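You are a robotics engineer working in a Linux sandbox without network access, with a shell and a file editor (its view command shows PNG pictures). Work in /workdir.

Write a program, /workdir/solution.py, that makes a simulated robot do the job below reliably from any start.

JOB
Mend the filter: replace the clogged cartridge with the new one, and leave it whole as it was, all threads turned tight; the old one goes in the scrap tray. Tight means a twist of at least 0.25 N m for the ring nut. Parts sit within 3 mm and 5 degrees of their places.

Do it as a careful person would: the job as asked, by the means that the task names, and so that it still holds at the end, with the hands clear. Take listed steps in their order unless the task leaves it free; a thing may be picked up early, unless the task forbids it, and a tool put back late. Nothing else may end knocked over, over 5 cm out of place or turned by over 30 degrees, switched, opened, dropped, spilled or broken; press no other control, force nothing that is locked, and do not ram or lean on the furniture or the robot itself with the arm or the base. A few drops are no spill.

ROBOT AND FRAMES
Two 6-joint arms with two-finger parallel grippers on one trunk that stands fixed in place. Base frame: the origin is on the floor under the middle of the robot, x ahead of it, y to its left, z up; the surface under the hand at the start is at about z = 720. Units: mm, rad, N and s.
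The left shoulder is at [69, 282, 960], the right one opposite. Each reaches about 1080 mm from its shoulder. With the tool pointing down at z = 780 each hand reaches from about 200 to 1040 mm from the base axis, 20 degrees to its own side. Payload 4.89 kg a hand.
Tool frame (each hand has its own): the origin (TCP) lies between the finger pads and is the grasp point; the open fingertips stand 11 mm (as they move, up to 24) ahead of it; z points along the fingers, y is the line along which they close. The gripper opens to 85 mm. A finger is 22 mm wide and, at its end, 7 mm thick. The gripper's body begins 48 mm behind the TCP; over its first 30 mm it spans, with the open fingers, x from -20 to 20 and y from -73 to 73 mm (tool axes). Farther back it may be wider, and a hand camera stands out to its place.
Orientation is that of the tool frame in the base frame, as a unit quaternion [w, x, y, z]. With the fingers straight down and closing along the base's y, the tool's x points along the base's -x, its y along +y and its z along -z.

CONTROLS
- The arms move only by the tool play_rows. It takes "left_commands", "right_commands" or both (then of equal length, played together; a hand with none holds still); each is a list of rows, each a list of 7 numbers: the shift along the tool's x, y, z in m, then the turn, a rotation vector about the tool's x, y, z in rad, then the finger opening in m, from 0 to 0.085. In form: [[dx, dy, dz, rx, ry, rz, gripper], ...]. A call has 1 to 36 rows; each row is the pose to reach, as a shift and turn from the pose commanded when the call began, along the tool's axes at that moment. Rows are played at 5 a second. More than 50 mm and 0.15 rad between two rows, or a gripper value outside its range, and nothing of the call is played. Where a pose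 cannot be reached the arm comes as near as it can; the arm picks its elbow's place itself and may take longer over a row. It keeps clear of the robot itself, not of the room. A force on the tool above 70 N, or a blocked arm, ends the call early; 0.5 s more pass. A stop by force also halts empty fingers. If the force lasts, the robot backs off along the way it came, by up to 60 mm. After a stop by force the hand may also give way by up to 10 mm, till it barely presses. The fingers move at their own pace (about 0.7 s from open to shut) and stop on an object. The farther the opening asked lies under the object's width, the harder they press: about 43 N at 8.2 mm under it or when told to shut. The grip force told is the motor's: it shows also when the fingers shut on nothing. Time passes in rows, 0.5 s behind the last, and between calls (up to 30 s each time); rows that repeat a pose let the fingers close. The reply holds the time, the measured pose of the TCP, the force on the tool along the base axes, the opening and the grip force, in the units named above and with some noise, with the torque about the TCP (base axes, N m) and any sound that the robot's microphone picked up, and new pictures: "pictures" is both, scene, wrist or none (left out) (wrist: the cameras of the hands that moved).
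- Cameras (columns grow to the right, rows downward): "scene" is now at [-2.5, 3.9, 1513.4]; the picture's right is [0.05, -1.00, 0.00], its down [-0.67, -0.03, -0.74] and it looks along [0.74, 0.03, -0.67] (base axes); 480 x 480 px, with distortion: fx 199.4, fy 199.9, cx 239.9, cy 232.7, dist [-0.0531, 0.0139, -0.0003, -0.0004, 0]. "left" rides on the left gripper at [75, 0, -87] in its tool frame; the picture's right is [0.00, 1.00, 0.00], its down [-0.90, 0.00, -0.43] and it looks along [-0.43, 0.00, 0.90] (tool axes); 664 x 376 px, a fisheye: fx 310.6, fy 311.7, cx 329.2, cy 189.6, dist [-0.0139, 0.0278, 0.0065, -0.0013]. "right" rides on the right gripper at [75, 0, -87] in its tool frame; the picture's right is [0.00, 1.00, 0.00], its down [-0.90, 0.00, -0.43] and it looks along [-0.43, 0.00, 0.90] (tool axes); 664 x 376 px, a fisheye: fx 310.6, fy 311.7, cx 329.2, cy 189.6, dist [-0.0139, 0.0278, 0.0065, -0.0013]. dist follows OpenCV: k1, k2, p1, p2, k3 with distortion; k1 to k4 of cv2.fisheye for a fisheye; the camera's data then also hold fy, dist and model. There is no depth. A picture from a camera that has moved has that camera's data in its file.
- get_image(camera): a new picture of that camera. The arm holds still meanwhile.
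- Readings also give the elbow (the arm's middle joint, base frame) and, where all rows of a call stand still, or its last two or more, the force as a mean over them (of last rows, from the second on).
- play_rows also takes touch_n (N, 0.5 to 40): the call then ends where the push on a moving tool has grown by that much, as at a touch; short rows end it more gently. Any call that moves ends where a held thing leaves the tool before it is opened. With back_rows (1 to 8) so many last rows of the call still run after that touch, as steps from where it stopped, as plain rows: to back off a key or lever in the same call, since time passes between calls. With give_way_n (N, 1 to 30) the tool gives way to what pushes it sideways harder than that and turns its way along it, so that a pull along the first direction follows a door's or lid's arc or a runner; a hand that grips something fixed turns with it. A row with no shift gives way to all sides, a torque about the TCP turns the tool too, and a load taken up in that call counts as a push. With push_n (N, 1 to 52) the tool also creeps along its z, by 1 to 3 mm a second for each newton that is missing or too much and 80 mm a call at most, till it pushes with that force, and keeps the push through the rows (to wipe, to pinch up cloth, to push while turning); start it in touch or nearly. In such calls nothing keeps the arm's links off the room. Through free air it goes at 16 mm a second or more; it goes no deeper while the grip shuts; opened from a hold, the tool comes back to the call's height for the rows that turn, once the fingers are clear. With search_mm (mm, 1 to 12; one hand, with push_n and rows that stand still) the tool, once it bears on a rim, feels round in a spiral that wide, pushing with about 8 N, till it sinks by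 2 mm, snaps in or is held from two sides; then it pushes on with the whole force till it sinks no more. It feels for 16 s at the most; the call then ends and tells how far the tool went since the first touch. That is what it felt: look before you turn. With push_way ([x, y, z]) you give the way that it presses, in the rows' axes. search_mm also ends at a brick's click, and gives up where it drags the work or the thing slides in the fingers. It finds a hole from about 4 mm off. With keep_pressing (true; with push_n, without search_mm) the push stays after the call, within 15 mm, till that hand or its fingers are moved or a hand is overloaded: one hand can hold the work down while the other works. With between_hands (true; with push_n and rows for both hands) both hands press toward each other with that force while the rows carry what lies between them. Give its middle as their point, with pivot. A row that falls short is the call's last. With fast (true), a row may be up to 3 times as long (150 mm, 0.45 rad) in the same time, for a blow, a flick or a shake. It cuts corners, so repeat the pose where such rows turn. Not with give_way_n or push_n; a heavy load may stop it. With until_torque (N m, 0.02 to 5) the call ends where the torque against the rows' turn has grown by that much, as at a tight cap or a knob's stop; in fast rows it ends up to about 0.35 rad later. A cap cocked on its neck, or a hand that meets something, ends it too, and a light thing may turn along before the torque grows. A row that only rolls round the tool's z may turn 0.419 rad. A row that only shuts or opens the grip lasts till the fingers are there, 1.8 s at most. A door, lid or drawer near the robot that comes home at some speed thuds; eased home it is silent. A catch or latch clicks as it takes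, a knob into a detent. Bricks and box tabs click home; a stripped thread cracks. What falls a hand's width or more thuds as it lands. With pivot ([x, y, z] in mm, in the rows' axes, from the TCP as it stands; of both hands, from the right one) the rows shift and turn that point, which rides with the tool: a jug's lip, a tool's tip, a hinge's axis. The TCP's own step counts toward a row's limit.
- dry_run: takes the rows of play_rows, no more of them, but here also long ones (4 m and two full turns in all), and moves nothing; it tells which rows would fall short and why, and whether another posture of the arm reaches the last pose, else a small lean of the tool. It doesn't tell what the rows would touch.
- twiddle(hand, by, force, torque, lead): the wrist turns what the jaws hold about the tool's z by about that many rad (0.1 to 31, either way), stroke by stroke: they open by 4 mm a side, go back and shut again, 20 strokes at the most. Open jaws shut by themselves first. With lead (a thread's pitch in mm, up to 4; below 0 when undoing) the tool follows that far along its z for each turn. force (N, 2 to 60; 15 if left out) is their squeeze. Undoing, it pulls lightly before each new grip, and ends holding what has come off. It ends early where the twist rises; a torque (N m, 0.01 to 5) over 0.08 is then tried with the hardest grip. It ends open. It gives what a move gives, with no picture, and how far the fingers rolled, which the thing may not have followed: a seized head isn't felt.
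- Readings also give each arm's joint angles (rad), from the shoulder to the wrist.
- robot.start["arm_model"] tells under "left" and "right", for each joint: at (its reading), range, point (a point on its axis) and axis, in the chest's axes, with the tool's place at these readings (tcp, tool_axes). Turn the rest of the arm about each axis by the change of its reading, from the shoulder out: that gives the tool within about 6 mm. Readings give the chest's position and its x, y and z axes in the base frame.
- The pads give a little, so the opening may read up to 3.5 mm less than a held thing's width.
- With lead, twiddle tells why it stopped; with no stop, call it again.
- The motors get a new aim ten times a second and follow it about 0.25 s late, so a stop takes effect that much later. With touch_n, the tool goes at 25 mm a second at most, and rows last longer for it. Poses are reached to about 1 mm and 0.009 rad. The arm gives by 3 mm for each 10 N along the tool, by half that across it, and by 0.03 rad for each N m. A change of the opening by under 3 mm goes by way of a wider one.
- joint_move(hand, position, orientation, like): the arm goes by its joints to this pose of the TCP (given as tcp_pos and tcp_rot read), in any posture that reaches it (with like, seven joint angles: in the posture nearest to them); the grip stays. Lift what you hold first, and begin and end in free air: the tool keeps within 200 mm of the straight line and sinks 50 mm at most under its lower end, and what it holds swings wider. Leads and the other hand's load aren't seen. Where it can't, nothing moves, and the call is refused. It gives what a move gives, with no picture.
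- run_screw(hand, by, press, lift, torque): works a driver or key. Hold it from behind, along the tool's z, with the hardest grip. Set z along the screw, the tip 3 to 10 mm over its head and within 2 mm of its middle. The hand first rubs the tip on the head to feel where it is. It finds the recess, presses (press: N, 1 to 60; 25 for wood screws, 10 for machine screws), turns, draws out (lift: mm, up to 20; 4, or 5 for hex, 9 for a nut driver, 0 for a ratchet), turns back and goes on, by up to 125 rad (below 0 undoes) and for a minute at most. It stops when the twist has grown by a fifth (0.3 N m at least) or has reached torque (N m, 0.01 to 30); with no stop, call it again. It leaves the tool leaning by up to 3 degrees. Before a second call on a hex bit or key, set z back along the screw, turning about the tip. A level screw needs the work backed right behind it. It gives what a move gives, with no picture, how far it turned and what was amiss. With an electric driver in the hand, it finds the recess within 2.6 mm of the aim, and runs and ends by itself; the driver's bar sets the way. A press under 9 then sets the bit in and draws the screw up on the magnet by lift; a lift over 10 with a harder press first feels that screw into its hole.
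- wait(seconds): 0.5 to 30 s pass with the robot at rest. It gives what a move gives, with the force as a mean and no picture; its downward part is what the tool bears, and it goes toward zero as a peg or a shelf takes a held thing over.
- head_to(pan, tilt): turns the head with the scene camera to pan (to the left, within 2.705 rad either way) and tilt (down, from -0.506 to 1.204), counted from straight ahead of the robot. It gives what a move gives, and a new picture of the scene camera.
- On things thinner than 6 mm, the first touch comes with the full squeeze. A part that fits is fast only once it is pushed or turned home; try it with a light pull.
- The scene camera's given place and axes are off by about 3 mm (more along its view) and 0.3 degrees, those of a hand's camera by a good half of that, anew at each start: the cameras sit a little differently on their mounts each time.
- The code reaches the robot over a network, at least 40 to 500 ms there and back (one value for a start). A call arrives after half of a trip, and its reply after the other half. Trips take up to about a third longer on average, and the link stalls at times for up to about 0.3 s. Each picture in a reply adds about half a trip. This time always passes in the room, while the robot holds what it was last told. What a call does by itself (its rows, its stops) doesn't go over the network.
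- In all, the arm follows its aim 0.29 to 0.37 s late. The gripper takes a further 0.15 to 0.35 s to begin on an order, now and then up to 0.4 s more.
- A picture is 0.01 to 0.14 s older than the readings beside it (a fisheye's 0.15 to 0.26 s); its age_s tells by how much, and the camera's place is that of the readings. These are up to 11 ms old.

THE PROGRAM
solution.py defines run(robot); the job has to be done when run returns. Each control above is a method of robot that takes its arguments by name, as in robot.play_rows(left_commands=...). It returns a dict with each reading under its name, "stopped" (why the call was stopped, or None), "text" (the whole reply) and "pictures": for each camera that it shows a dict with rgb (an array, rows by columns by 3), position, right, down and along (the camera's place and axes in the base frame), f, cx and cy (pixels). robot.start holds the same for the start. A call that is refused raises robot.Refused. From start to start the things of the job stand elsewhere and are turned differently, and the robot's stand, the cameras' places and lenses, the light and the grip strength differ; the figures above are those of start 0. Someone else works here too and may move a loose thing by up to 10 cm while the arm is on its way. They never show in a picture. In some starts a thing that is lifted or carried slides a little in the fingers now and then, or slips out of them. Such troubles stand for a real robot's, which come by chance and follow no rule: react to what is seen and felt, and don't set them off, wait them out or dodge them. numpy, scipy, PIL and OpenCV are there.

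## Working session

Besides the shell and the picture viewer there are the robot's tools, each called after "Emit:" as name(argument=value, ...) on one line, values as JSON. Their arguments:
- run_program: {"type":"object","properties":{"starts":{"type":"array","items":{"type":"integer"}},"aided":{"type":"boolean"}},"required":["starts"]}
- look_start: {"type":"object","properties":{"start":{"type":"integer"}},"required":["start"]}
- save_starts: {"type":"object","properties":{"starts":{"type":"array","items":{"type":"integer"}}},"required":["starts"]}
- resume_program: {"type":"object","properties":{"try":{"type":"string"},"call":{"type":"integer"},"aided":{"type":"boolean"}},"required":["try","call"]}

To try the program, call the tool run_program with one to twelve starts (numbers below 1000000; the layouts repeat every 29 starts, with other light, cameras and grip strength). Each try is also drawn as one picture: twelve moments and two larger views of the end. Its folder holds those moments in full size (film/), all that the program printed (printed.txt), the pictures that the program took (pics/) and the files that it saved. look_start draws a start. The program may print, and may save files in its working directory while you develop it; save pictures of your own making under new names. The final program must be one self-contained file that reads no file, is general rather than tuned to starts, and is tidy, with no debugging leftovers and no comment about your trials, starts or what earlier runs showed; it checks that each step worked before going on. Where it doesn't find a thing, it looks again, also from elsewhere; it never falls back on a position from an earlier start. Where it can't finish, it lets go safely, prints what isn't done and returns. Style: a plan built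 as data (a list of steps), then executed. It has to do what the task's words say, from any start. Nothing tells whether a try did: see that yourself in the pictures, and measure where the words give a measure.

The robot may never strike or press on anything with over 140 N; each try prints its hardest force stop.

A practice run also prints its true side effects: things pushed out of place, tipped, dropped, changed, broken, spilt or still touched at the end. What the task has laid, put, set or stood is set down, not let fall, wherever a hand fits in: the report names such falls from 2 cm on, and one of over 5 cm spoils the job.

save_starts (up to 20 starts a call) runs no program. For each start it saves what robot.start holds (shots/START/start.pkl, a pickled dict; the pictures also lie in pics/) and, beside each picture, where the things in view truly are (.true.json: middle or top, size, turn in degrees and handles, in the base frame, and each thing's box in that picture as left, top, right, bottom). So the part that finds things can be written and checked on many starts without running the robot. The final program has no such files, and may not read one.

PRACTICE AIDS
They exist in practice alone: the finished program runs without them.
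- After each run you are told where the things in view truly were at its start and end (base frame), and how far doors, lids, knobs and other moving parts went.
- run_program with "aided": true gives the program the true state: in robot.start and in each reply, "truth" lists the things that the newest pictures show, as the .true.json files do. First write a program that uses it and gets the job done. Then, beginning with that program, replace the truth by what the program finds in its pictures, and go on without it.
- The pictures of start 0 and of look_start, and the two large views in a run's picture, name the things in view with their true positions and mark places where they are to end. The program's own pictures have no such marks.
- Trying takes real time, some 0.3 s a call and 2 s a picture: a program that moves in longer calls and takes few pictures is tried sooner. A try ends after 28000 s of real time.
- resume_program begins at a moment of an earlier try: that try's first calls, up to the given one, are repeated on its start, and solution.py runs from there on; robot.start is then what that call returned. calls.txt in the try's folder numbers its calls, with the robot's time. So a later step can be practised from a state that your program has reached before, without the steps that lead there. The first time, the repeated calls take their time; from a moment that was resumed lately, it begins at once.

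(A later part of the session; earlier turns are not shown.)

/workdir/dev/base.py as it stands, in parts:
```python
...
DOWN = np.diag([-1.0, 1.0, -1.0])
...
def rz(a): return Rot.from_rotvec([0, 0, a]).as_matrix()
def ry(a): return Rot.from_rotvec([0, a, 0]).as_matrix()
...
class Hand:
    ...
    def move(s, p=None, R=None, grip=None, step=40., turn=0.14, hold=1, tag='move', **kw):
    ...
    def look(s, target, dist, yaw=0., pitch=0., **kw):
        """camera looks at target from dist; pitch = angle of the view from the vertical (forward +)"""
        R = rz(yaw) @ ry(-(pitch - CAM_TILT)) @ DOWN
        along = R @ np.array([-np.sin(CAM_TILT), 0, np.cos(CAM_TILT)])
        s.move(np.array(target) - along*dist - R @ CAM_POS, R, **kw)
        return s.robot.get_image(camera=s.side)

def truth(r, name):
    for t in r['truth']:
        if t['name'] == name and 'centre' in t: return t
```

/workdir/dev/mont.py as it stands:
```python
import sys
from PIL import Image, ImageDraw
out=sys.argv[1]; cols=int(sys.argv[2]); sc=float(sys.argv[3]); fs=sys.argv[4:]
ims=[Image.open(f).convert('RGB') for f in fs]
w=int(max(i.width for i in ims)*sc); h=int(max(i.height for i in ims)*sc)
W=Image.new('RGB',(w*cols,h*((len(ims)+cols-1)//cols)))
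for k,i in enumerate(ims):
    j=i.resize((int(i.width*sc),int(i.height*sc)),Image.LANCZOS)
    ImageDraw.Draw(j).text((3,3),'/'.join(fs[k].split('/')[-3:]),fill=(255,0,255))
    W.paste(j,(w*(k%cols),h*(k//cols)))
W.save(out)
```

View /workdir/m.png

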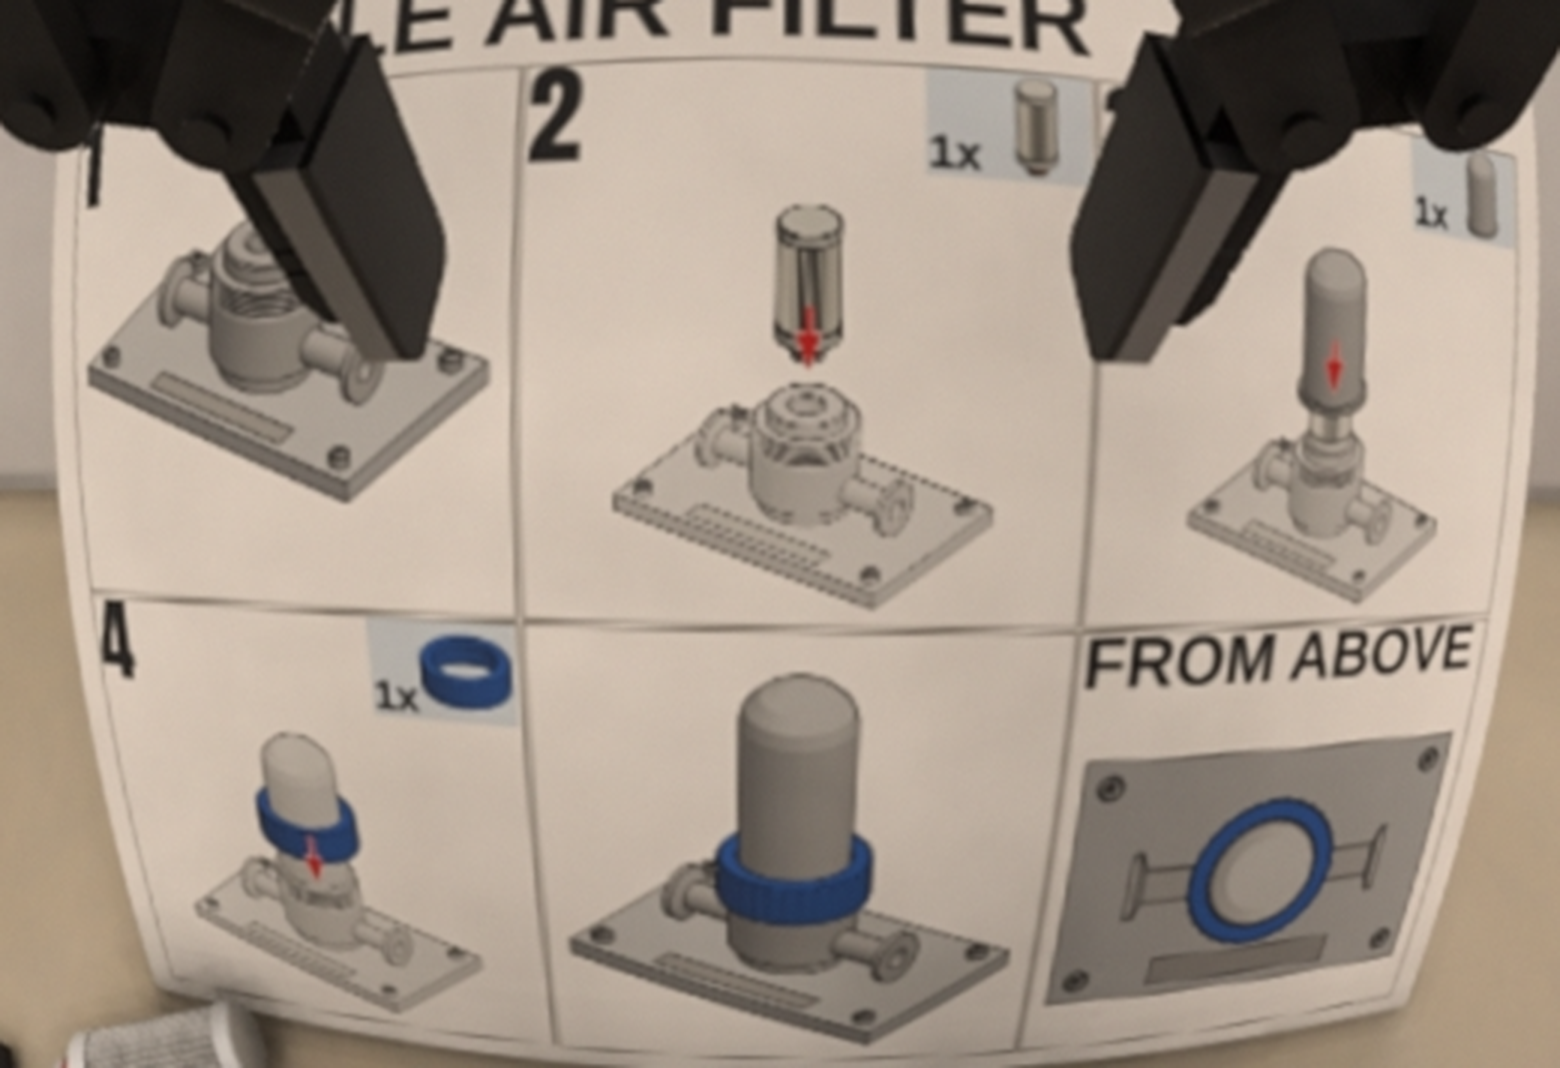

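View /workdir/m2.png

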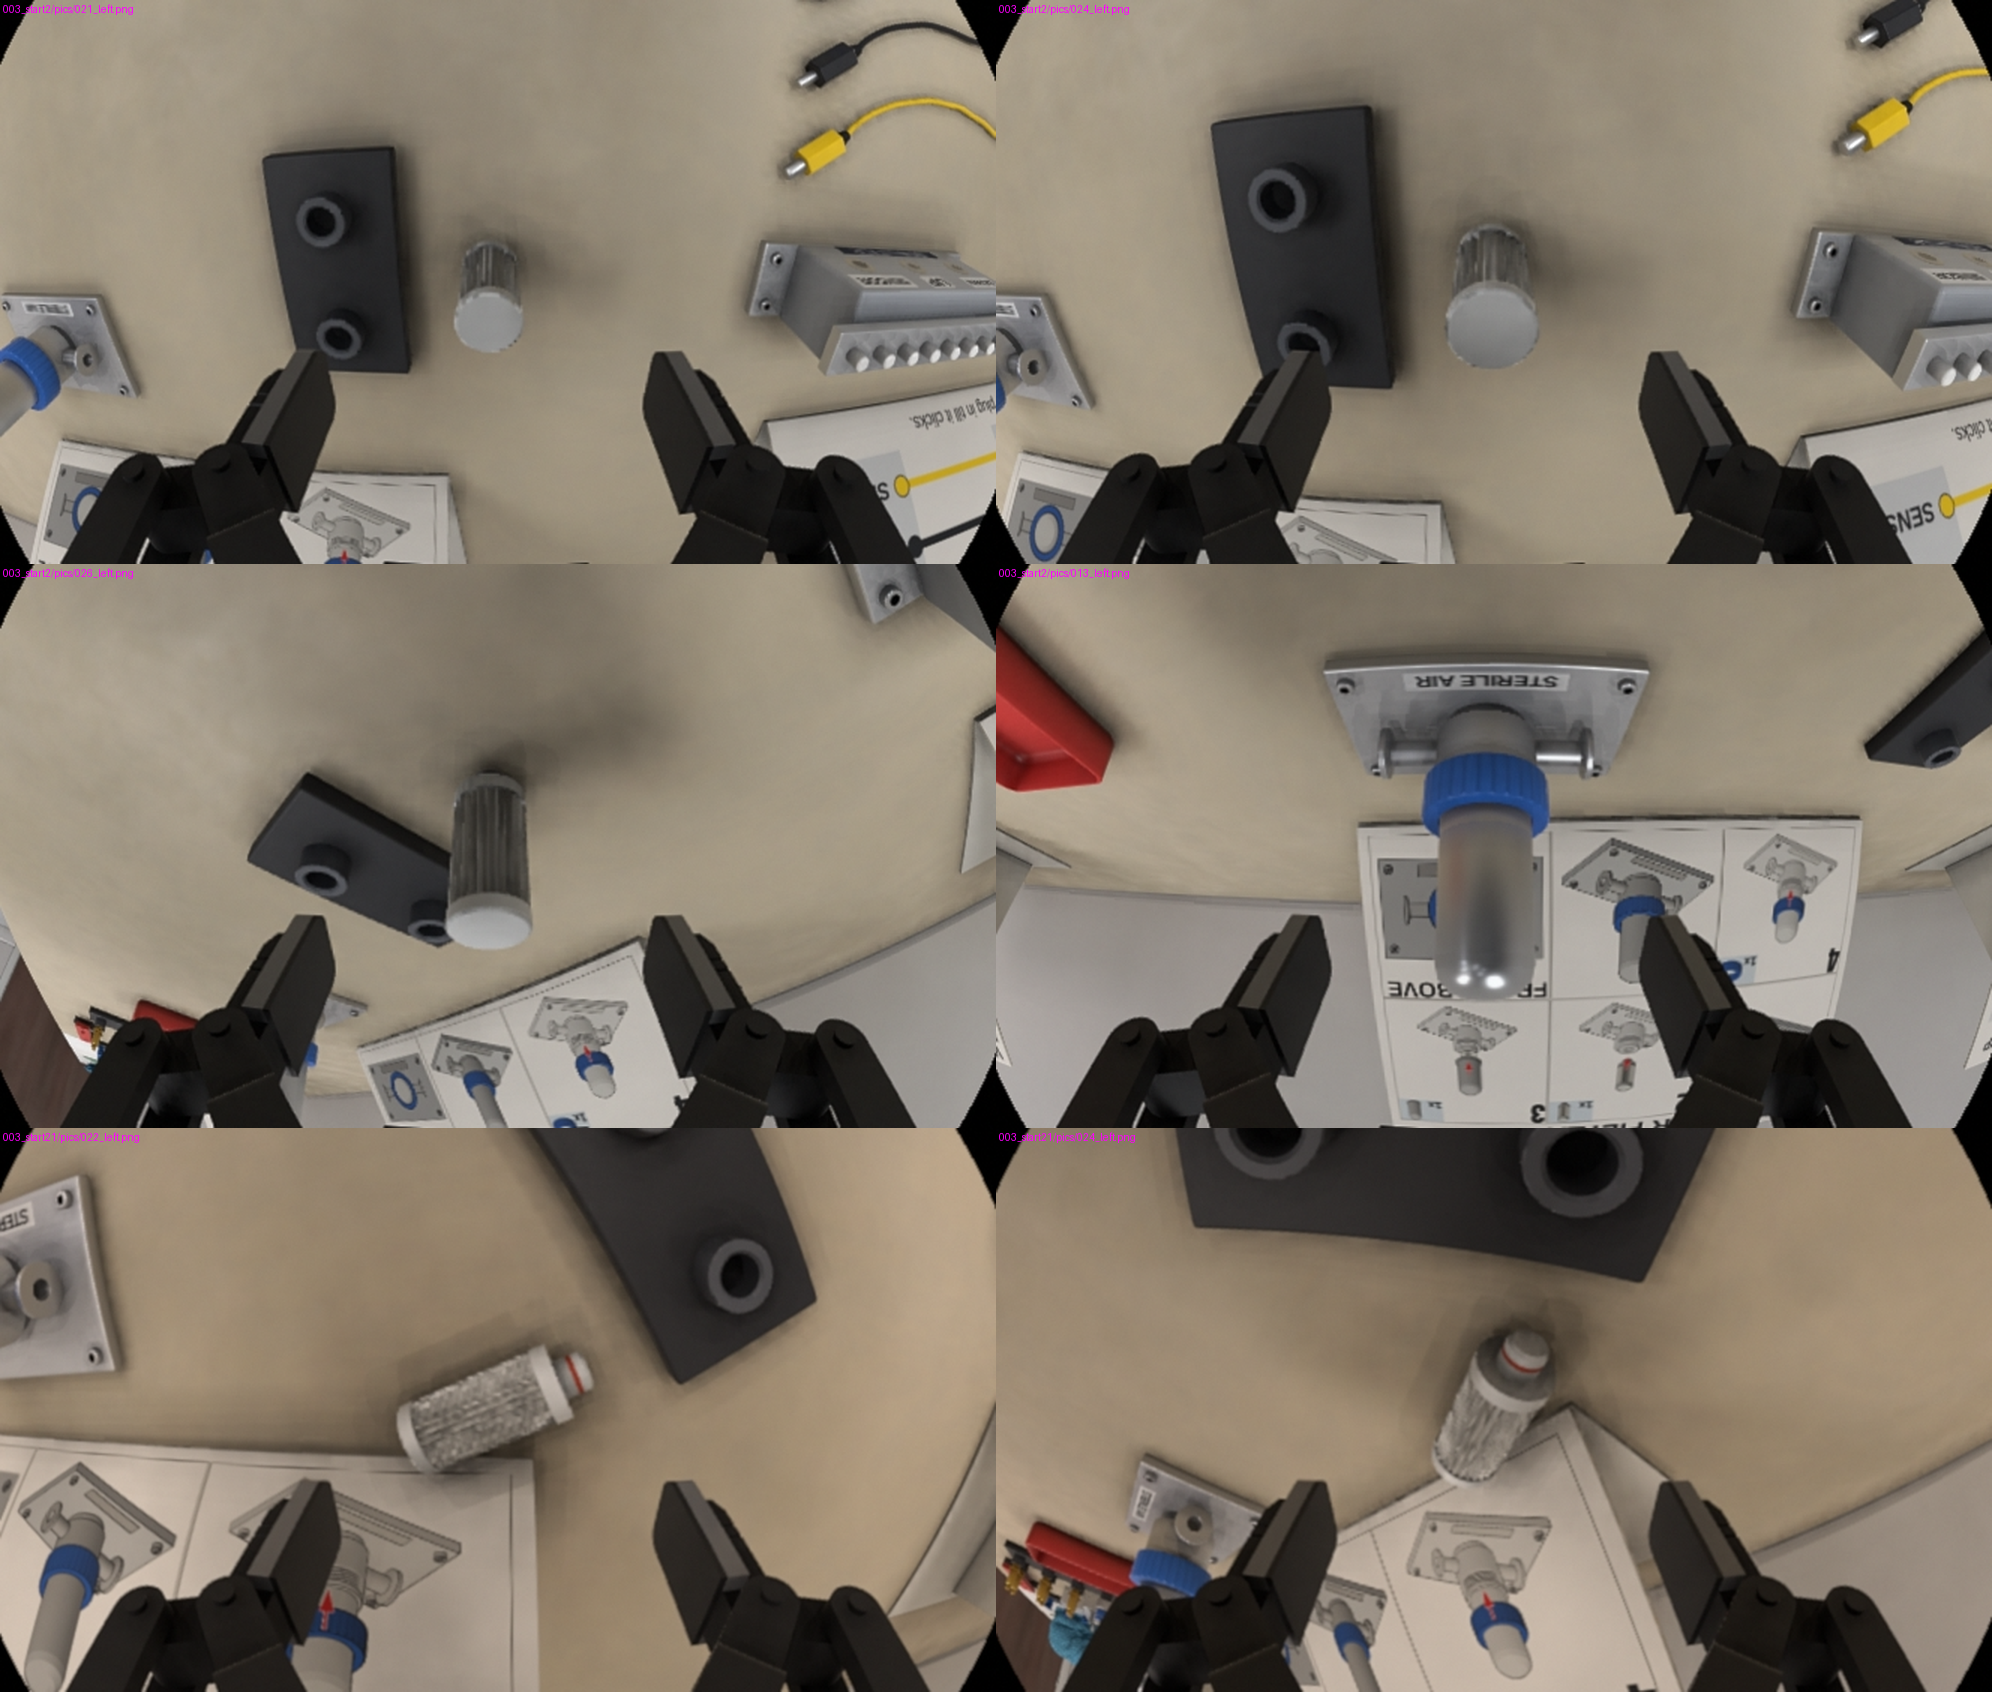

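```bash
cd /workdir; cat > dev/kin.py <<'E'
import pickle, numpy as np
from scipy.spatial.transform import Rotation as Rot
exec(open('/workdir/dev/base.py').read())
S=pickle.load(open('/workdir/shots/0/start.pkl','rb'))
def fk(side,q):
    m=S['arm_model'][side]; R=np.eye(3); t=np.zeros(3); pts=[]; axs=[]
    for i in range(7):
        p=np.array(m['point'][i]); a=np.array(m['axis'][i])
        pts.append(R@p+t+[0,0,960]); 
        if i==2: axs.append(np.zeros(3)); continue
        a=a/np.linalg.norm(a); axs.append(R@a)
        Q=Rot.from_rotvec(a*(q[i]-m['at'][i])).as_matrix()
        t=R@(p-Q@p)+t; R=R@Q
    return R@np.array(m['tcp'])+t+[0,0,960], R@np.array(m['tool_axes']).T, np.array(pts), np.array(axs)
def ik(side,p,R,q=None):
    q=np.array(S['arm_model'][side]['at'] if q is None else q,float)
    for it in range(200):
        p0,R0,pts,axs=fk(side,q)
        e=np.r_[(p-p0)/300,Rot.from_matrix(R@R0.T).as_rotvec()]
        if np.linalg.norm(e)<1e-4: break
        J=np.vstack([np.cross(axs,p0-pts).T/300,axs.T])
        d=J.T@np.linalg.solve(J@J.T+1e-4*np.eye(6),e)
        q+=d*min(1,0.2/np.abs(d).max())
    return q,np.linalg.norm(e)
if __name__=='__main__':
  for side in ['right','left']:
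    for y in (-15,85):
      for th in (50,):
        q=None; print(side,y,th)
        sg=1 if side=='right' else -1
        for az in range(-75,136,15):
            R=rz(np.radians(az*sg))@ry(-np.radians(th))@DOWN
            p=np.array([632,y,772.])-R[:,2]*10
            q,e=ik(side,p,R,q)
            _,_,pts,_=fk(side,q)
            print(az*sg,np.round(q,2),round(e,3),np.round(pts[4]),np.round(pts[5]),np.round(pts[6]))
E
python3 dev/kin.py; python3 - <<'E'
import json,glob
seen=set()
for s in range(40):
    for c in ['scene','left','right']:
        for t in json.load(open(f'/workdir/shots/{s}/pics/000_{c}.true.json'))['things']:
            if t['name']=='filter leaflet' and s%29 not in seen: seen.add(s%29); print(s,t)
E
```

```text
right -15 50
-75 [0.68 1.   0.   1.14 1.69 2.35 2.17] 0.0 [591.  16. 977.] [512. 115. 977.] [602.  98. 870.]
-60 [0.7  0.93 0.   1.37 2.09 2.43 1.84] 0.0 [542.  -8. 954.] [460.  89. 954.] [574.  86. 870.]
-45 [0.7  0.9  0.   1.55 2.55 2.44 1.44] 0.0 [501. -40. 924.] [419.  57. 924.] [550.  67. 870.]
-30 [0.68 0.89 0.   1.69 2.98 2.37 1.03] 0.0 [473. -75. 895.] [393.  23. 895.] [531.  43. 870.]
-15 [0.64 0.89 0.   1.8  3.33 2.22 0.68] 0.0 [ 457. -115.  875.] [381. -13. 875.] [519.  15. 870.]
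0 [0.57 0.88 0.   1.9  3.56 2.   0.39] 0.0 [ 449. -160.  863.] [380. -53. 863.] [515. -15. 870.]
15 [0.49 0.87 0.   1.97 3.7  1.74 0.15] 0.0 [ 447. -208.  858.] [388. -95. 858.] [519. -45. 870.]
30 [ 0.38  0.86  0.    2.01  3.74  1.46 -0.09] 0.0 [ 453. -254.  858.] [ 405. -136.  858.] [531. -73. 870.]
45 [ 0.29  0.85  0.    2.02  3.68  1.2  -0.34] 0.0 [ 465. -293.  862.] [ 429. -171.  862.] [550. -97. 870.]
60 [ 0.21  0.84  0.    1.99  3.5   0.96 -0.62] 0.0 [ 485. -323.  872.] [ 459. -198.  872.] [ 574. -116.  870.]
75 [ 0.16  0.81  0.    1.93  3.2   0.8  -0.96] 0.0 [ 513. -341.  890.] [ 493. -216.  890.] [ 602. -128.  870.]
90 [ 0.13  0.79  0.    1.83  2.78  0.71 -1.37] 0.0 [ 551. -347.  918.] [ 534. -221.  918.] [ 632. -131.  870.]
105 [ 0.13  0.8   0.    1.68  2.32  0.71 -1.77] 0.0 [ 601. -340.  949.] [ 584. -215.  949.] [ 662. -128.  870.]
120 [ 0.15  0.85  0.    1.47  1.91  0.78 -2.12] 0.0 [ 657. -322.  974.] [ 638. -196.  974.] [ 690. -116.  870.]
135 [ 0.18  0.93  0.    1.25  1.59  0.89 -2.39] 0.0 [ 710. -292.  990.] [ 687. -167.  990.] [714. -97. 870.]
right 85 50
-75 [0.77 1.21 0.   0.68 1.37 2.3  2.28] 0.0 [608. 120. 984.] [520. 211. 984.] [602. 198. 870.]
-60 [0.79 1.09 0.   1.   1.78 2.4  1.97] 0.0 [559.  95. 964.] [468. 184. 964.] [574. 186. 870.]
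-45 [0.8  1.01 0.   1.24 2.24 2.44 1.59] 0.0 [517.  61. 936.] [426. 150. 936.] [550. 167. 870.]
-30 [0.79 0.98 0.   1.42 2.7  2.41 1.19] 0.0 [488.  24. 905.] [397. 113. 905.] [531. 143. 870.]
-15 [0.76 0.97 0.   1.56 3.08 2.29 0.81] 0.0 [472. -16. 882.] [384.  76. 882.] [519. 115. 870.]
0 [0.71 0.95 0.   1.66 3.35 2.1  0.51] 0.0 [466. -60. 867.] [383.  36. 867.] [515.  85. 870.]
15 [0.64 0.94 0.   1.75 3.52 1.86 0.25] 0.0 [ 468. -107.  860.] [392.  -5. 860.] [519.  55. 870.]
30 [0.55 0.92 0.   1.81 3.6  1.59 0.02] 0.0 [ 477. -153.  858.] [410. -45. 857.] [531.  27. 870.]
45 [ 0.47  0.91  0.    1.83  3.59  1.33 -0.21] 0.0 [ 493. -195.  859.] [436. -81. 859.] [550.   3. 870.]
60 [ 0.39  0.9   0.    1.82  3.47  1.08 -0.46] 0.0 [ 516. -227.  866.] [ 468. -110.  866.] [574. -16. 870.]
75 [ 0.33  0.89  0.    1.76  3.24  0.88 -0.77] 0.0 [ 544. -249.  879.] [ 503. -128.  879.] [602. -28. 870.]
90 [ 0.29  0.88  0.    1.68  2.89  0.75 -1.13] 0.0 [ 578. -257.  902.] [ 541. -135.  902.] [632. -32. 870.]
105 [ 0.28  0.89  0.    1.54  2.45  0.7  -1.54] 0.0 [ 621. -251.  932.] [ 586. -129.  932.] [662. -28. 870.]
120 [ 0.29  0.93  0.    1.34  2.    0.73 -1.93] 0.0 [ 672. -231.  961.] [ 636. -110.  961.] [690. -16. 870.]
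135 [ 0.31  1.02  0.    1.09  1.61  0.82 -2.24] 0.0 [ 724. -199.  982.] [685. -78. 982.] [714.   3. 870.]
left -15 50
75 [0.71 1.05 0.   1.03 1.61 2.33 2.21] 0.0 [597. -47. 980.] [ 514. -144.  980.] [ 602. -128.  870.]
60 [0.73 0.97 0.   1.27 2.   2.42 1.88] 0.0 [547. -23. 957.] [ 463. -118.  957.] [ 574. -116.  870.]
45 [0.73 0.93 0.   1.47 2.46 2.44 1.49] 0.0 [506.  10. 928.] [421. -85. 928.] [550. -97. 870.]
30 [0.72 0.91 0.   1.62 2.9  2.38 1.08] 0.0 [478.  46. 898.] [394. -50. 898.] [531. -73. 870.]
15 [0.68 0.91 0.   1.73 3.25 2.24 0.72] 0.0 [462.  85. 877.] [382. -13. 877.] [519. -45. 870.]
0 [0.62 0.9  0.   1.83 3.5  2.03 0.43] 0.0 [454. 130. 864.] [380.  27. 864.] [515. -15. 870.]
-15 [0.54 0.89 0.   1.91 3.65 1.78 0.18] 0.0 [454. 178. 859.] [389.  69. 859.] [519.  15. 870.]
-30 [ 0.44  0.88  0.    1.96  3.71  1.51 -0.05] 0.0 [461. 224. 858.] [406. 109. 858.] [531.  43. 870.]
-45 [ 0.34  0.87  0.    1.97  3.66  1.24 -0.29] 0.0 [474. 264. 861.] [431. 144. 861.] [550.  67. 870.]
-60 [ 0.26  0.86  0.    1.94  3.5   1.   -0.57] 0.0 [495. 295. 870.] [462. 172. 870.] [574.  86. 870.]
-75 [ 0.21  0.84  0.    1.89  3.22  0.82 -0.9 ] 0.0 [523. 314. 886.] [496. 190. 886.] [602.  98. 870.]
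-90 [ 0.18  0.82  0.    1.79  2.82  0.72 -1.29] 0.0 [559. 321. 913.] [536. 196. 913.] [632. 102. 870.]
-105 [ 0.18  0.82  0.    1.64  2.37  0.7  -1.7 ] 0.0 [607. 314. 944.] [584. 189. 944.] [662.  98. 870.]
-120 [ 0.19  0.87  0.    1.44  1.94  0.76 -2.06] 0.0 [661. 295. 970.] [637. 170. 970.] [690.  86. 870.]
-135 [ 0.22  0.95  0.    1.21  1.59  0.87 -2.35] 0.0 [714. 264. 988.] [686. 140. 988.] [714.  67. 870.]
left 85 50
75 [0.6  0.9  0.   1.37 1.89 2.38 2.07] 0.0 [577.  56. 971.] [505. -49. 971.] [602. -28. 870.]
60 [0.62 0.85 0.   1.57 2.31 2.44 1.72] 0.0 [528.  79. 945.] [454. -25. 945.] [574. -16. 870.]
45 [0.61 0.84 0.   1.73 2.77 2.43 1.31] 0.0 [489. 109. 914.] [415.   5. 914.] [550.   3. 870.]
30 [0.59 0.85 0.   1.85 3.18 2.33 0.92] 0.0 [462. 143. 887.] [391.  38. 887.] [531.  27. 870.]
15 [0.54 0.85 0.   1.95 3.49 2.15 0.58] 0.0 [444. 183. 870.] [379.  74. 870.] [519.  55. 870.]
0 [0.46 0.85 0.   2.03 3.7  1.91 0.31] 0.0 [433. 229. 861.] [378. 115. 861.] [515.  85. 870.]
-15 [0.35 0.85 0.   2.1  3.81 1.64 0.06] 0.0 [429. 276. 858.] [385. 157. 858.] [519. 115. 870.]
-30 [ 0.24  0.84  0.    2.13  3.82  1.36 -0.18] 0.0 [431. 321. 859.] [401. 197. 859.] [531. 143. 870.]
-45 [ 0.14  0.82  0.    2.13  3.71  1.09 -0.45] 0.0 [442. 358. 865.] [424. 232. 865.] [550. 167. 870.]
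-60 [ 0.07  0.79  0.    2.09  3.47  0.88 -0.76] 0.0 [461. 385. 879.] [452. 258. 879.] [574. 186. 870.]
-75 [ 0.03  0.76  0.    2.02  3.11  0.75 -1.14] 0.0 [491. 401. 902.] [487. 274. 902.] [602. 198. 870.]
-90 [ 0.01  0.73  0.    1.9   2.65  0.7  -1.55] 0.0 [534. 407. 932.] [532. 279. 932.] [632. 202. 870.]
-105 [ 0.02  0.75  0.    1.73  2.21  0.73 -1.93] 0.0 [589. 401. 961.] [586. 274. 961.] [662. 198. 870.]
-120 [ 0.05  0.81  0.    1.53  1.84  0.82 -2.24] 0.0 [647. 384. 982.] [641. 257. 982.] [690. 186. 870.]
-135 [ 0.09  0.89  0.    1.32  1.56  0.94 -2.49] 0.0 [701. 355. 995.] [689. 229. 995.] [714. 167. 870.]
1 {'name': 'filter leaflet', 'centre': [795.0, 129.0, 853.0], 'size': [420.0, 193.0, 265.0], 'yaw': -86.0, 'tilt': 0, 'foot_top_z': [720.0, 985.0], 'box': [155, 141, 258, 216]}
2 {'name': 'filter leaflet', 'centre': [838.0, 154.0, 853.0], 'size': [420.0, 193.0, 265.0], 'yaw': -86.0, 'tilt': 0, 'foot_top_z': [720.0, 985.0], 'box': [175, 152, 266, 216]}
3 {'name': 'filter leaflet', 'centre': [864.0, -2.0, 853.0], 'size': [420.0, 193.0, 265.0], 'yaw': -90.0, 'tilt': 0, 'foot_top_z': [720.0, 985.0], 'box': [161, 144, 264, 220]}
5 {'name': 'filter leaflet', 'centre': [794.0, -68.0, 853.0], 'size': [420.0, 193.0, 265.0], 'yaw': -96.0, 'tilt': 0, 'foot_top_z': [720.0, 985.0], 'box': [186, 121, 298, 199]}
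6 {'name': 'filter leaflet', 'centre': [869.0, 167.0, 853.0], 'size': [420.0, 193.0, 265.0], 'yaw': -89.0, 'tilt': 0, 'foot_top_z': [720.0, 985.0], 'box': [203, 148, 312, 234]}
11 {'name': 'filter leaflet', 'centre': [815.0, -3.0, 853.0], 'size': [420.0, 193.0, 265.0], 'yaw': -97.0, 'tilt': 0, 'foot_top_z': [720.0, 985.0], 'box': [181, 134, 277, 205]}
12 {'name': 'filter leaflet', 'centre': [813.0, -35.0, 853.0], 'size': [420.0, 193.0, 265.0], 'yaw': -85.0, 'tilt': 0, 'foot_top_z': [720.0, 985.0], 'box': [197, 197, 282, 261]}
13 {'name': 'filter leaflet', 'centre': [829.0, -82.0, 853.0], 'size': [420.0, 193.0, 265.0], 'yaw': -97.0, 'tilt': 0, 'foot_top_z': [720.0, 985.0], 'box': [217, 85, 330, 177]}
14 {'name': 'filter leaflet', 'centre': [817.0, 172.0, 853.0], 'size': [420.0, 193.0, 265.0], 'yaw': -90.0, 'tilt': 0, 'foot_top_z': [720.0, 985.0], 'box': [113, 93, 232, 182]}
17 {'name': 'filter leaflet', 'centre': [827.0, 78.0, 853.0], 'size': [420.0, 193.0, 265.0], 'yaw': -91.0, 'tilt': 0, 'foot_top_z': [720.0, 985.0], 'box': [200, 203, 284, 266]}
18 {'name': 'filter leaflet', 'centre': [838.0, 71.0, 853.0], 'size': [420.0, 193.0, 265.0], 'yaw': -84.0, 'tilt': 0, 'foot_top_z': [720.0, 985.0], 'box': [155, 113, 268, 200]}
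19 {'name': 'filter leaflet', 'centre': [829.0, 54.0, 853.0], 'size': [420.0, 193.0, 265.0], 'yaw': -86.0, 'tilt': 0, 'foot_top_z': [720.0, 985.0], 'box': [143, 134, 250, 216]}
20 {'name': 'filter leaflet', 'centre': [843.0, 53.0, 853.0], 'size': [420.0, 193.0, 265.0], 'yaw': -99.0, 'tilt': 0, 'foot_top_z': [720.0, 985.0], 'box': [113, 167, 216, 241]}
21 {'name': 'filter leaflet', 'centre': [813.0, 84.0, 853.0], 'size': [420.0, 193.0, 265.0], 'yaw': -91.0, 'tilt': 0, 'foot_top_z': [720.0, 985.0], 'box': [187, 145, 291, 224]}
22 {'name': 'filter leaflet', 'centre': [799.0, 121.0, 853.0], 'size': [420.0, 193.0, 265.0], 'yaw': -94.0, 'tilt': 0, 'foot_top_z': [720.0, 985.0], 'box': [145, 163, 235, 227]}
23 {'name': 'filter leaflet', 'centre': [808.0, -50.0, 853.0], 'size': [420.0, 193.0, 265.0], 'yaw': -83.0, 'tilt': 0, 'foot_top_z': [720.0, 985.0], 'box': [224, 151, 321, 220]}
24 {'name': 'filter leaflet', 'centre': [839.0, 129.0, 853.0], 'size': [420.0, 193.0, 265.0], 'yaw': -86.0, 'tilt': 0, 'foot_top_z': [720.0, 985.0], 'box': [187, 153, 285, 223]}
26 {'name': 'filter leaflet', 'centre': [835.0, 119.0, 853.0], 'size': [420.0, 193.0, 265.0], 'yaw': -89.0, 'tilt': 0, 'foot_top_z': [720.0, 985.0], 'box': [178, 153, 266, 216]}
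27 {'name': 'filter leaflet', 'centre': [843.0, 77.0, 853.0], 'size': [420.0, 193.0, 265.0], 'yaw': -88.0, 'tilt': 0, 'foot_top_z': [720.0, 985.0], 'box': [186, 146, 275, 208]}
29 {'name': 'filter leaflet', 'centre': [846.0, -59.0, 853.0], 'size': [420.0, 193.0, 265.0], 'yaw': -83.0, 'tilt': 0, 'foot_top_z': [720.0, 985.0], 'box': [201, 124, 291, 196]}
36 {'name': 'filter leaflet', 'centre': [845.0, 56.0, 853.0], 'size': [420.0, 193.0, 265.0], 'yaw': -93.0, 'tilt': 0, 'foot_top_z': [720.0, 985.0], 'box': [202, 148, 287, 213]}
38 {'name': 'filter leaflet', 'centre': [823.0, 43.0, 853.0], 'size': [420.0, 193.0, 265.0], 'yaw': -97.0, 'tilt': 0, 'foot_top_z': [720.0, 985.0], 'box': [181, 147, 271, 215]}
```

```bash
cd /workdir; cat > dev/e2.py <<'E'
def tilt(az, th): return rz(az) @ ry(-th) @ DOWN
def run(robot):
    L = Hand(robot,'left'); H = Hand(robot,'right')
    d = np.array(truth(robot.start,'filter dome')['centre']); c = d[:2]
    L.look([*c,800], 300, yaw=-1.2, pitch=1.25) if False else None
    L.move([560,330,1000])
    L.move([600,c[1]+260,850], tilt(-1.35,0.7))
    H.move([*c,880], DOWN)
    r = H.move([*c,765], touch_n=3, pictures='both')
    print(r['text'])
    robot.get_image(camera='left')
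    H.move([*c,880])
    # tilted
    th = np.radians(52); R = tilt(0.3, th)
    g = np.array([*c,772.])
    H.move(g - R[:,2]*90 + [0,0,40], R)
    H.move(g - R[:,2]*60, R)
    r = H.move(g + R[:,2]*5, R, touch_n=3, pictures='both')
    print(r['text'], (g-H.p)@R)
    robot.get_image(camera='left')
    H.move(g - R[:,2]*60, R)
E
cat dev/base.py dev/e2.py > solution.py
```

```text
(no output)
```

Emit:
run_program(starts=[2], aided=true)

```text
start 2: the program ran to its end; ended at 27 s after 11 calls; force stops 0; side effects: none; picture: runs/004_start2/film.png
truly, at the start (base frame, mm): filter dome middle [632.0, 35.0, 812.0], turned -90.0 degrees; new cartridge middle [563.0, 387.0, 754.0], turned 131.0 degrees; ring nut middle [632.0, 35.0, 769.0], turned -90.0 degrees; scrap tray top [557.0, -245.0, 724.0], turned -90.0 degrees; scrap tray middle [557.0, -245.0, 735.0], turned -90.0 degrees; cartridge rack middle [567.0, 305.0, 732.0], turned -90.0 degrees; filter leaflet middle [838.0, 154.0, 853.0], turned -86.0 degrees; brass stem middle [532.0, -450.0, 759.0], turned -90.0 degrees; air coupling middle [582.0, -450.0, 757.0], turned -90.0 degrees; brass stem middle [482.0, -450.0, 759.0], turned -90.0 degrees; brass stem middle [432.0, -450.0, 759.0], turned -90.0 degrees; exhaust silencer middle [582.0, -500.0, 758.0], turned -90.0 degrees
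truly, at the end (base frame, mm): filter dome middle [632.0, 35.0, 812.0], turned -90.0 degrees; new cartridge middle [563.0, 387.0, 754.0], turned 131.0 degrees; ring nut middle [632.0, 35.0, 769.0], turned -90.0 degrees; cartridge rack middle [567.0, 305.0, 732.0], turned -90.0 degrees; filter leaflet middle [838.0, 154.0, 853.0], turned -86.0 degrees; scrap tray middle [557.0, -245.0, 735.0], turned -90.0 degrees; yellow lead plug middle [494.0, 569.0, 727.0], turned -146.0 degrees; black hose plug middle [444.0, 569.0, 727.0], turned -146.0 degrees
ft_tcp_pos: [598.8, 296.0, 849.7]
left_tcp_rot: [0.268, 0.586, 0.733, -0.215]
left_force: [0.7, 0.3, -0.1]
left_moment: [0.01, 0.01, 0.03]
left_opening: 85.1
left_grip_force: 0.1
left_joint angles: [-0.325, 0.367, 0.0, 2.131, 2.412, 0.873, -1.705]
left_elbow: [207.5, 464.4, 1355.7]
right_tcp_pos: [635.0, 33.6, 805.8]
right_tcp_rot: [0.0, 0.0, 1.0, 0.0]
right_force: [0.3, -0.7, -0.3]
right_moment: [0.0, 0.02, -0.03]
right_opening: 85.2
right_grip_force: 0.0
right_joint angles: [0.483, 0.766, 0.0, 1.396, 2.162, 1.571, 0.483]
right_elbow: [314.3, -275.2, 1267.7]
right joints allow a turn about the tool's z of: [2.443, -3.491]
chest position: [0.0, -0.0, 959.9]
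chest axes: [[1.0, 0.0, 0.0], [0.0, 1.0, 0.0], [0.0, 0.0, 1.0]]
head pan, tilt: [0.065, 0.881]
stopped in row 3 (right hand): the force on the tool changed by as much as was asked; the commanded pose now lies on the row's line, as far along as the tool got
[15.3] right move: p=[629.3  34.4 882.4] z=[ 0.  0. -1.] yaw=-0.000 F=[-0.4 -0.3  0. ] M=[ 0.06  0.01 -0.01] open=85.2 gf=0.1 q6=0.489 stop=None
[18.0] right move: p=[561.9  16.  869.4] z=[ 0.752  0.234 -0.616] yaw=0.301 F=[-0.7 -0.2  1.1] M=[-0.01  0.01  0.03] open=85.2 gf=0.1 q6=0.187 stop=None
[19.8] right move: p=[583.4  20.9 812.6] z=[ 0.752  0.234 -0.616] yaw=0.301 F=[-0.4  0.2  0.4] M=[0.01 0.04 0.  ] open=85.2 gf=0.1 q6=0.176 stop=None
[23.6] right move: p=[633.4  38.  769.5] z=[ 0.752  0.234 -0.616] yaw=0.301 F=[-0.2  0.6  0.2] M=[-0.01  0.02 -0.01] open=85.2 gf=0.0 q6=0.161 stop=None
time: 23.6
left_tcp_pos: [598.8, 296.0, 849.8]
left_tcp_rot: [0.268, 0.586, 0.733, -0.215]
left_force: [-0.5, 0.0, 0.1]
left_moment: [0.01, -0.01, -0.04]
left_opening: 85.1
left_grip_force: 0.1
left_joint angles: [-0.325, 0.367, 0.0, 2.131, 2.412, 0.873, -1.705]
left_elbow: [206.4, 465.1, 1356.8]
right_tcp_pos: [633.4, 38.0, 769.5]
right_tcp_rot: [0.433, -0.135, 0.889, 0.066]
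right_force: [-0.2, 0.6, 0.2]
right_moment: [-0.01, 0.02, -0.01]
right_opening: 85.2
right_grip_force: 0.0
right_joint angles: [0.557, 0.946, 0.0, 1.84, 3.674, 1.772, 0.161]
right_elbow: [351.4, -232.6, 1210.2]
right joints allow a turn about the tool's z of: [2.793, -3.142]
chest position: [0.0, -0.0, 959.9]
chest axes: [[1.0, 0.0, 0.0], [0.0, 1.0, 0.0], [0.0, 0.0, 1.0]]
head pan, tilt: [0.065, 0.881] [-0.60077624 -2.45228118 -3.29171459]
[26.4] right move: p=[584.3  22.4 812.9] z=[ 0.752  0.234 -0.616] yaw=0.301 F=[ 0.  -0.3 -0.2] M=[ 0.   -0.03  0.02] open=85.2 gf=0.1 q6=0.176 stop=None
```

```bash
cd /workdir; head -c 1500 runs/004_start2/printed.txt; ls runs/004_start2/pics runs/004_start2/film; python3 dev/mont.py m.png 3 1 $(ls runs/004_start2/pics/*.png | tail -8)
```

```text
[1.7] left move: p=[ 561.8  330.8 1003.1] z=[ 0.002  0.    -1.   ] yaw=-0.000 F=[ 0.3 -0.1 -0.3] M=[-0.01  0.02  0.04] open=85.1 gf=0.1 q6=-0.089 stop=None
[5.2] left move: p=[598.8 296.1 849.7] z=[ 0.141 -0.63  -0.764] yaw=-1.348 F=[1.3 0.  0. ] M=[-0.05  0.01  0.02] open=85.1 gf=0.1 q6=-1.707 stop=None
[8.1] right move: p=[635.3  37.1 878.3] z=[ 0.  0. -1.] yaw=-0.000 F=[ 0.6 -0.6  0.3] M=[-0.03 -0.03 -0.01] open=85.2 gf=0.1 q6=0.489 stop=None
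[12.5] right move: p=[635.   33.6 805.8] z=[ 0.  0. -1.] yaw=-0.000 F=[ 0.3 -0.7 -0.3] M=[ 0.    0.02 -0.03] open=85.2 gf=0.0 q6=0.483 stop=stopped in row 3 (right hand): the force on the tool changed by as much as was asked; the commanded pose now lies on the row's line, as far along as the tool got
time: 12.5
left_tcp_pos: [598.8, 296.0, 849.7]
left_tcp_rot: [0.268, 0.586, 0.733, -0.215]
left_force: [0.7, 0.3, -0.1]
left_moment: [0.01, 0.01, 0.03]
left_opening: 85.1
left_grip_force: 0.1
left_joint angles: [-0.325, 0.367, 0.0, 2.131, 2.412, 0.873, -1.705]
left_elbow: [207.5, 464.4, 1355.7]
right_tcp_pos: [635.0, 33.6, 805.8]
right_tcp_rot: [0.0, 0.0, 1.0, 0.0]
right_force: [0.3, -0.7, -0.3]
right_moment: [0.0, 0.02, -0.03]
right_opening: 85.2
right_grip_force: 0.0
right_joint angles: [0.483, 0.766, 0.0, 1.396, 2.162, 1.571, 0.483]
right_elbow: [314.3, -275.2, 1267.7]
right joints allow a turn about the tool's z of: [2.443, -3.491]
chest position: [0.0, -0.0, 959.9]
chest axes: [[1.0, 0.0, 0.0], [0.0, 1.0, 0.0], [0.0, 0.0, 1.0]]
head runs/004_start2/film:
00_0s.png
01_0s.png
02_5s.png
03_5s.png
04_12s.png
05_12s.png
06_18s.png
07_18s.png
08_24s.png
09_24s.png
10_27s.png
11_27s.png

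runs/004_start2/pics:
000_left.json
000_left.png
000_right.json
000_right.png
000_scene.json
000_scene.png
005_right.json
005_right.png
005_scene.json
005_scene.png
006_left.json
006_left.png
011_right.json
011_right.png
011_scene.json
011_scene.png
012_left.json
012_left.png
```

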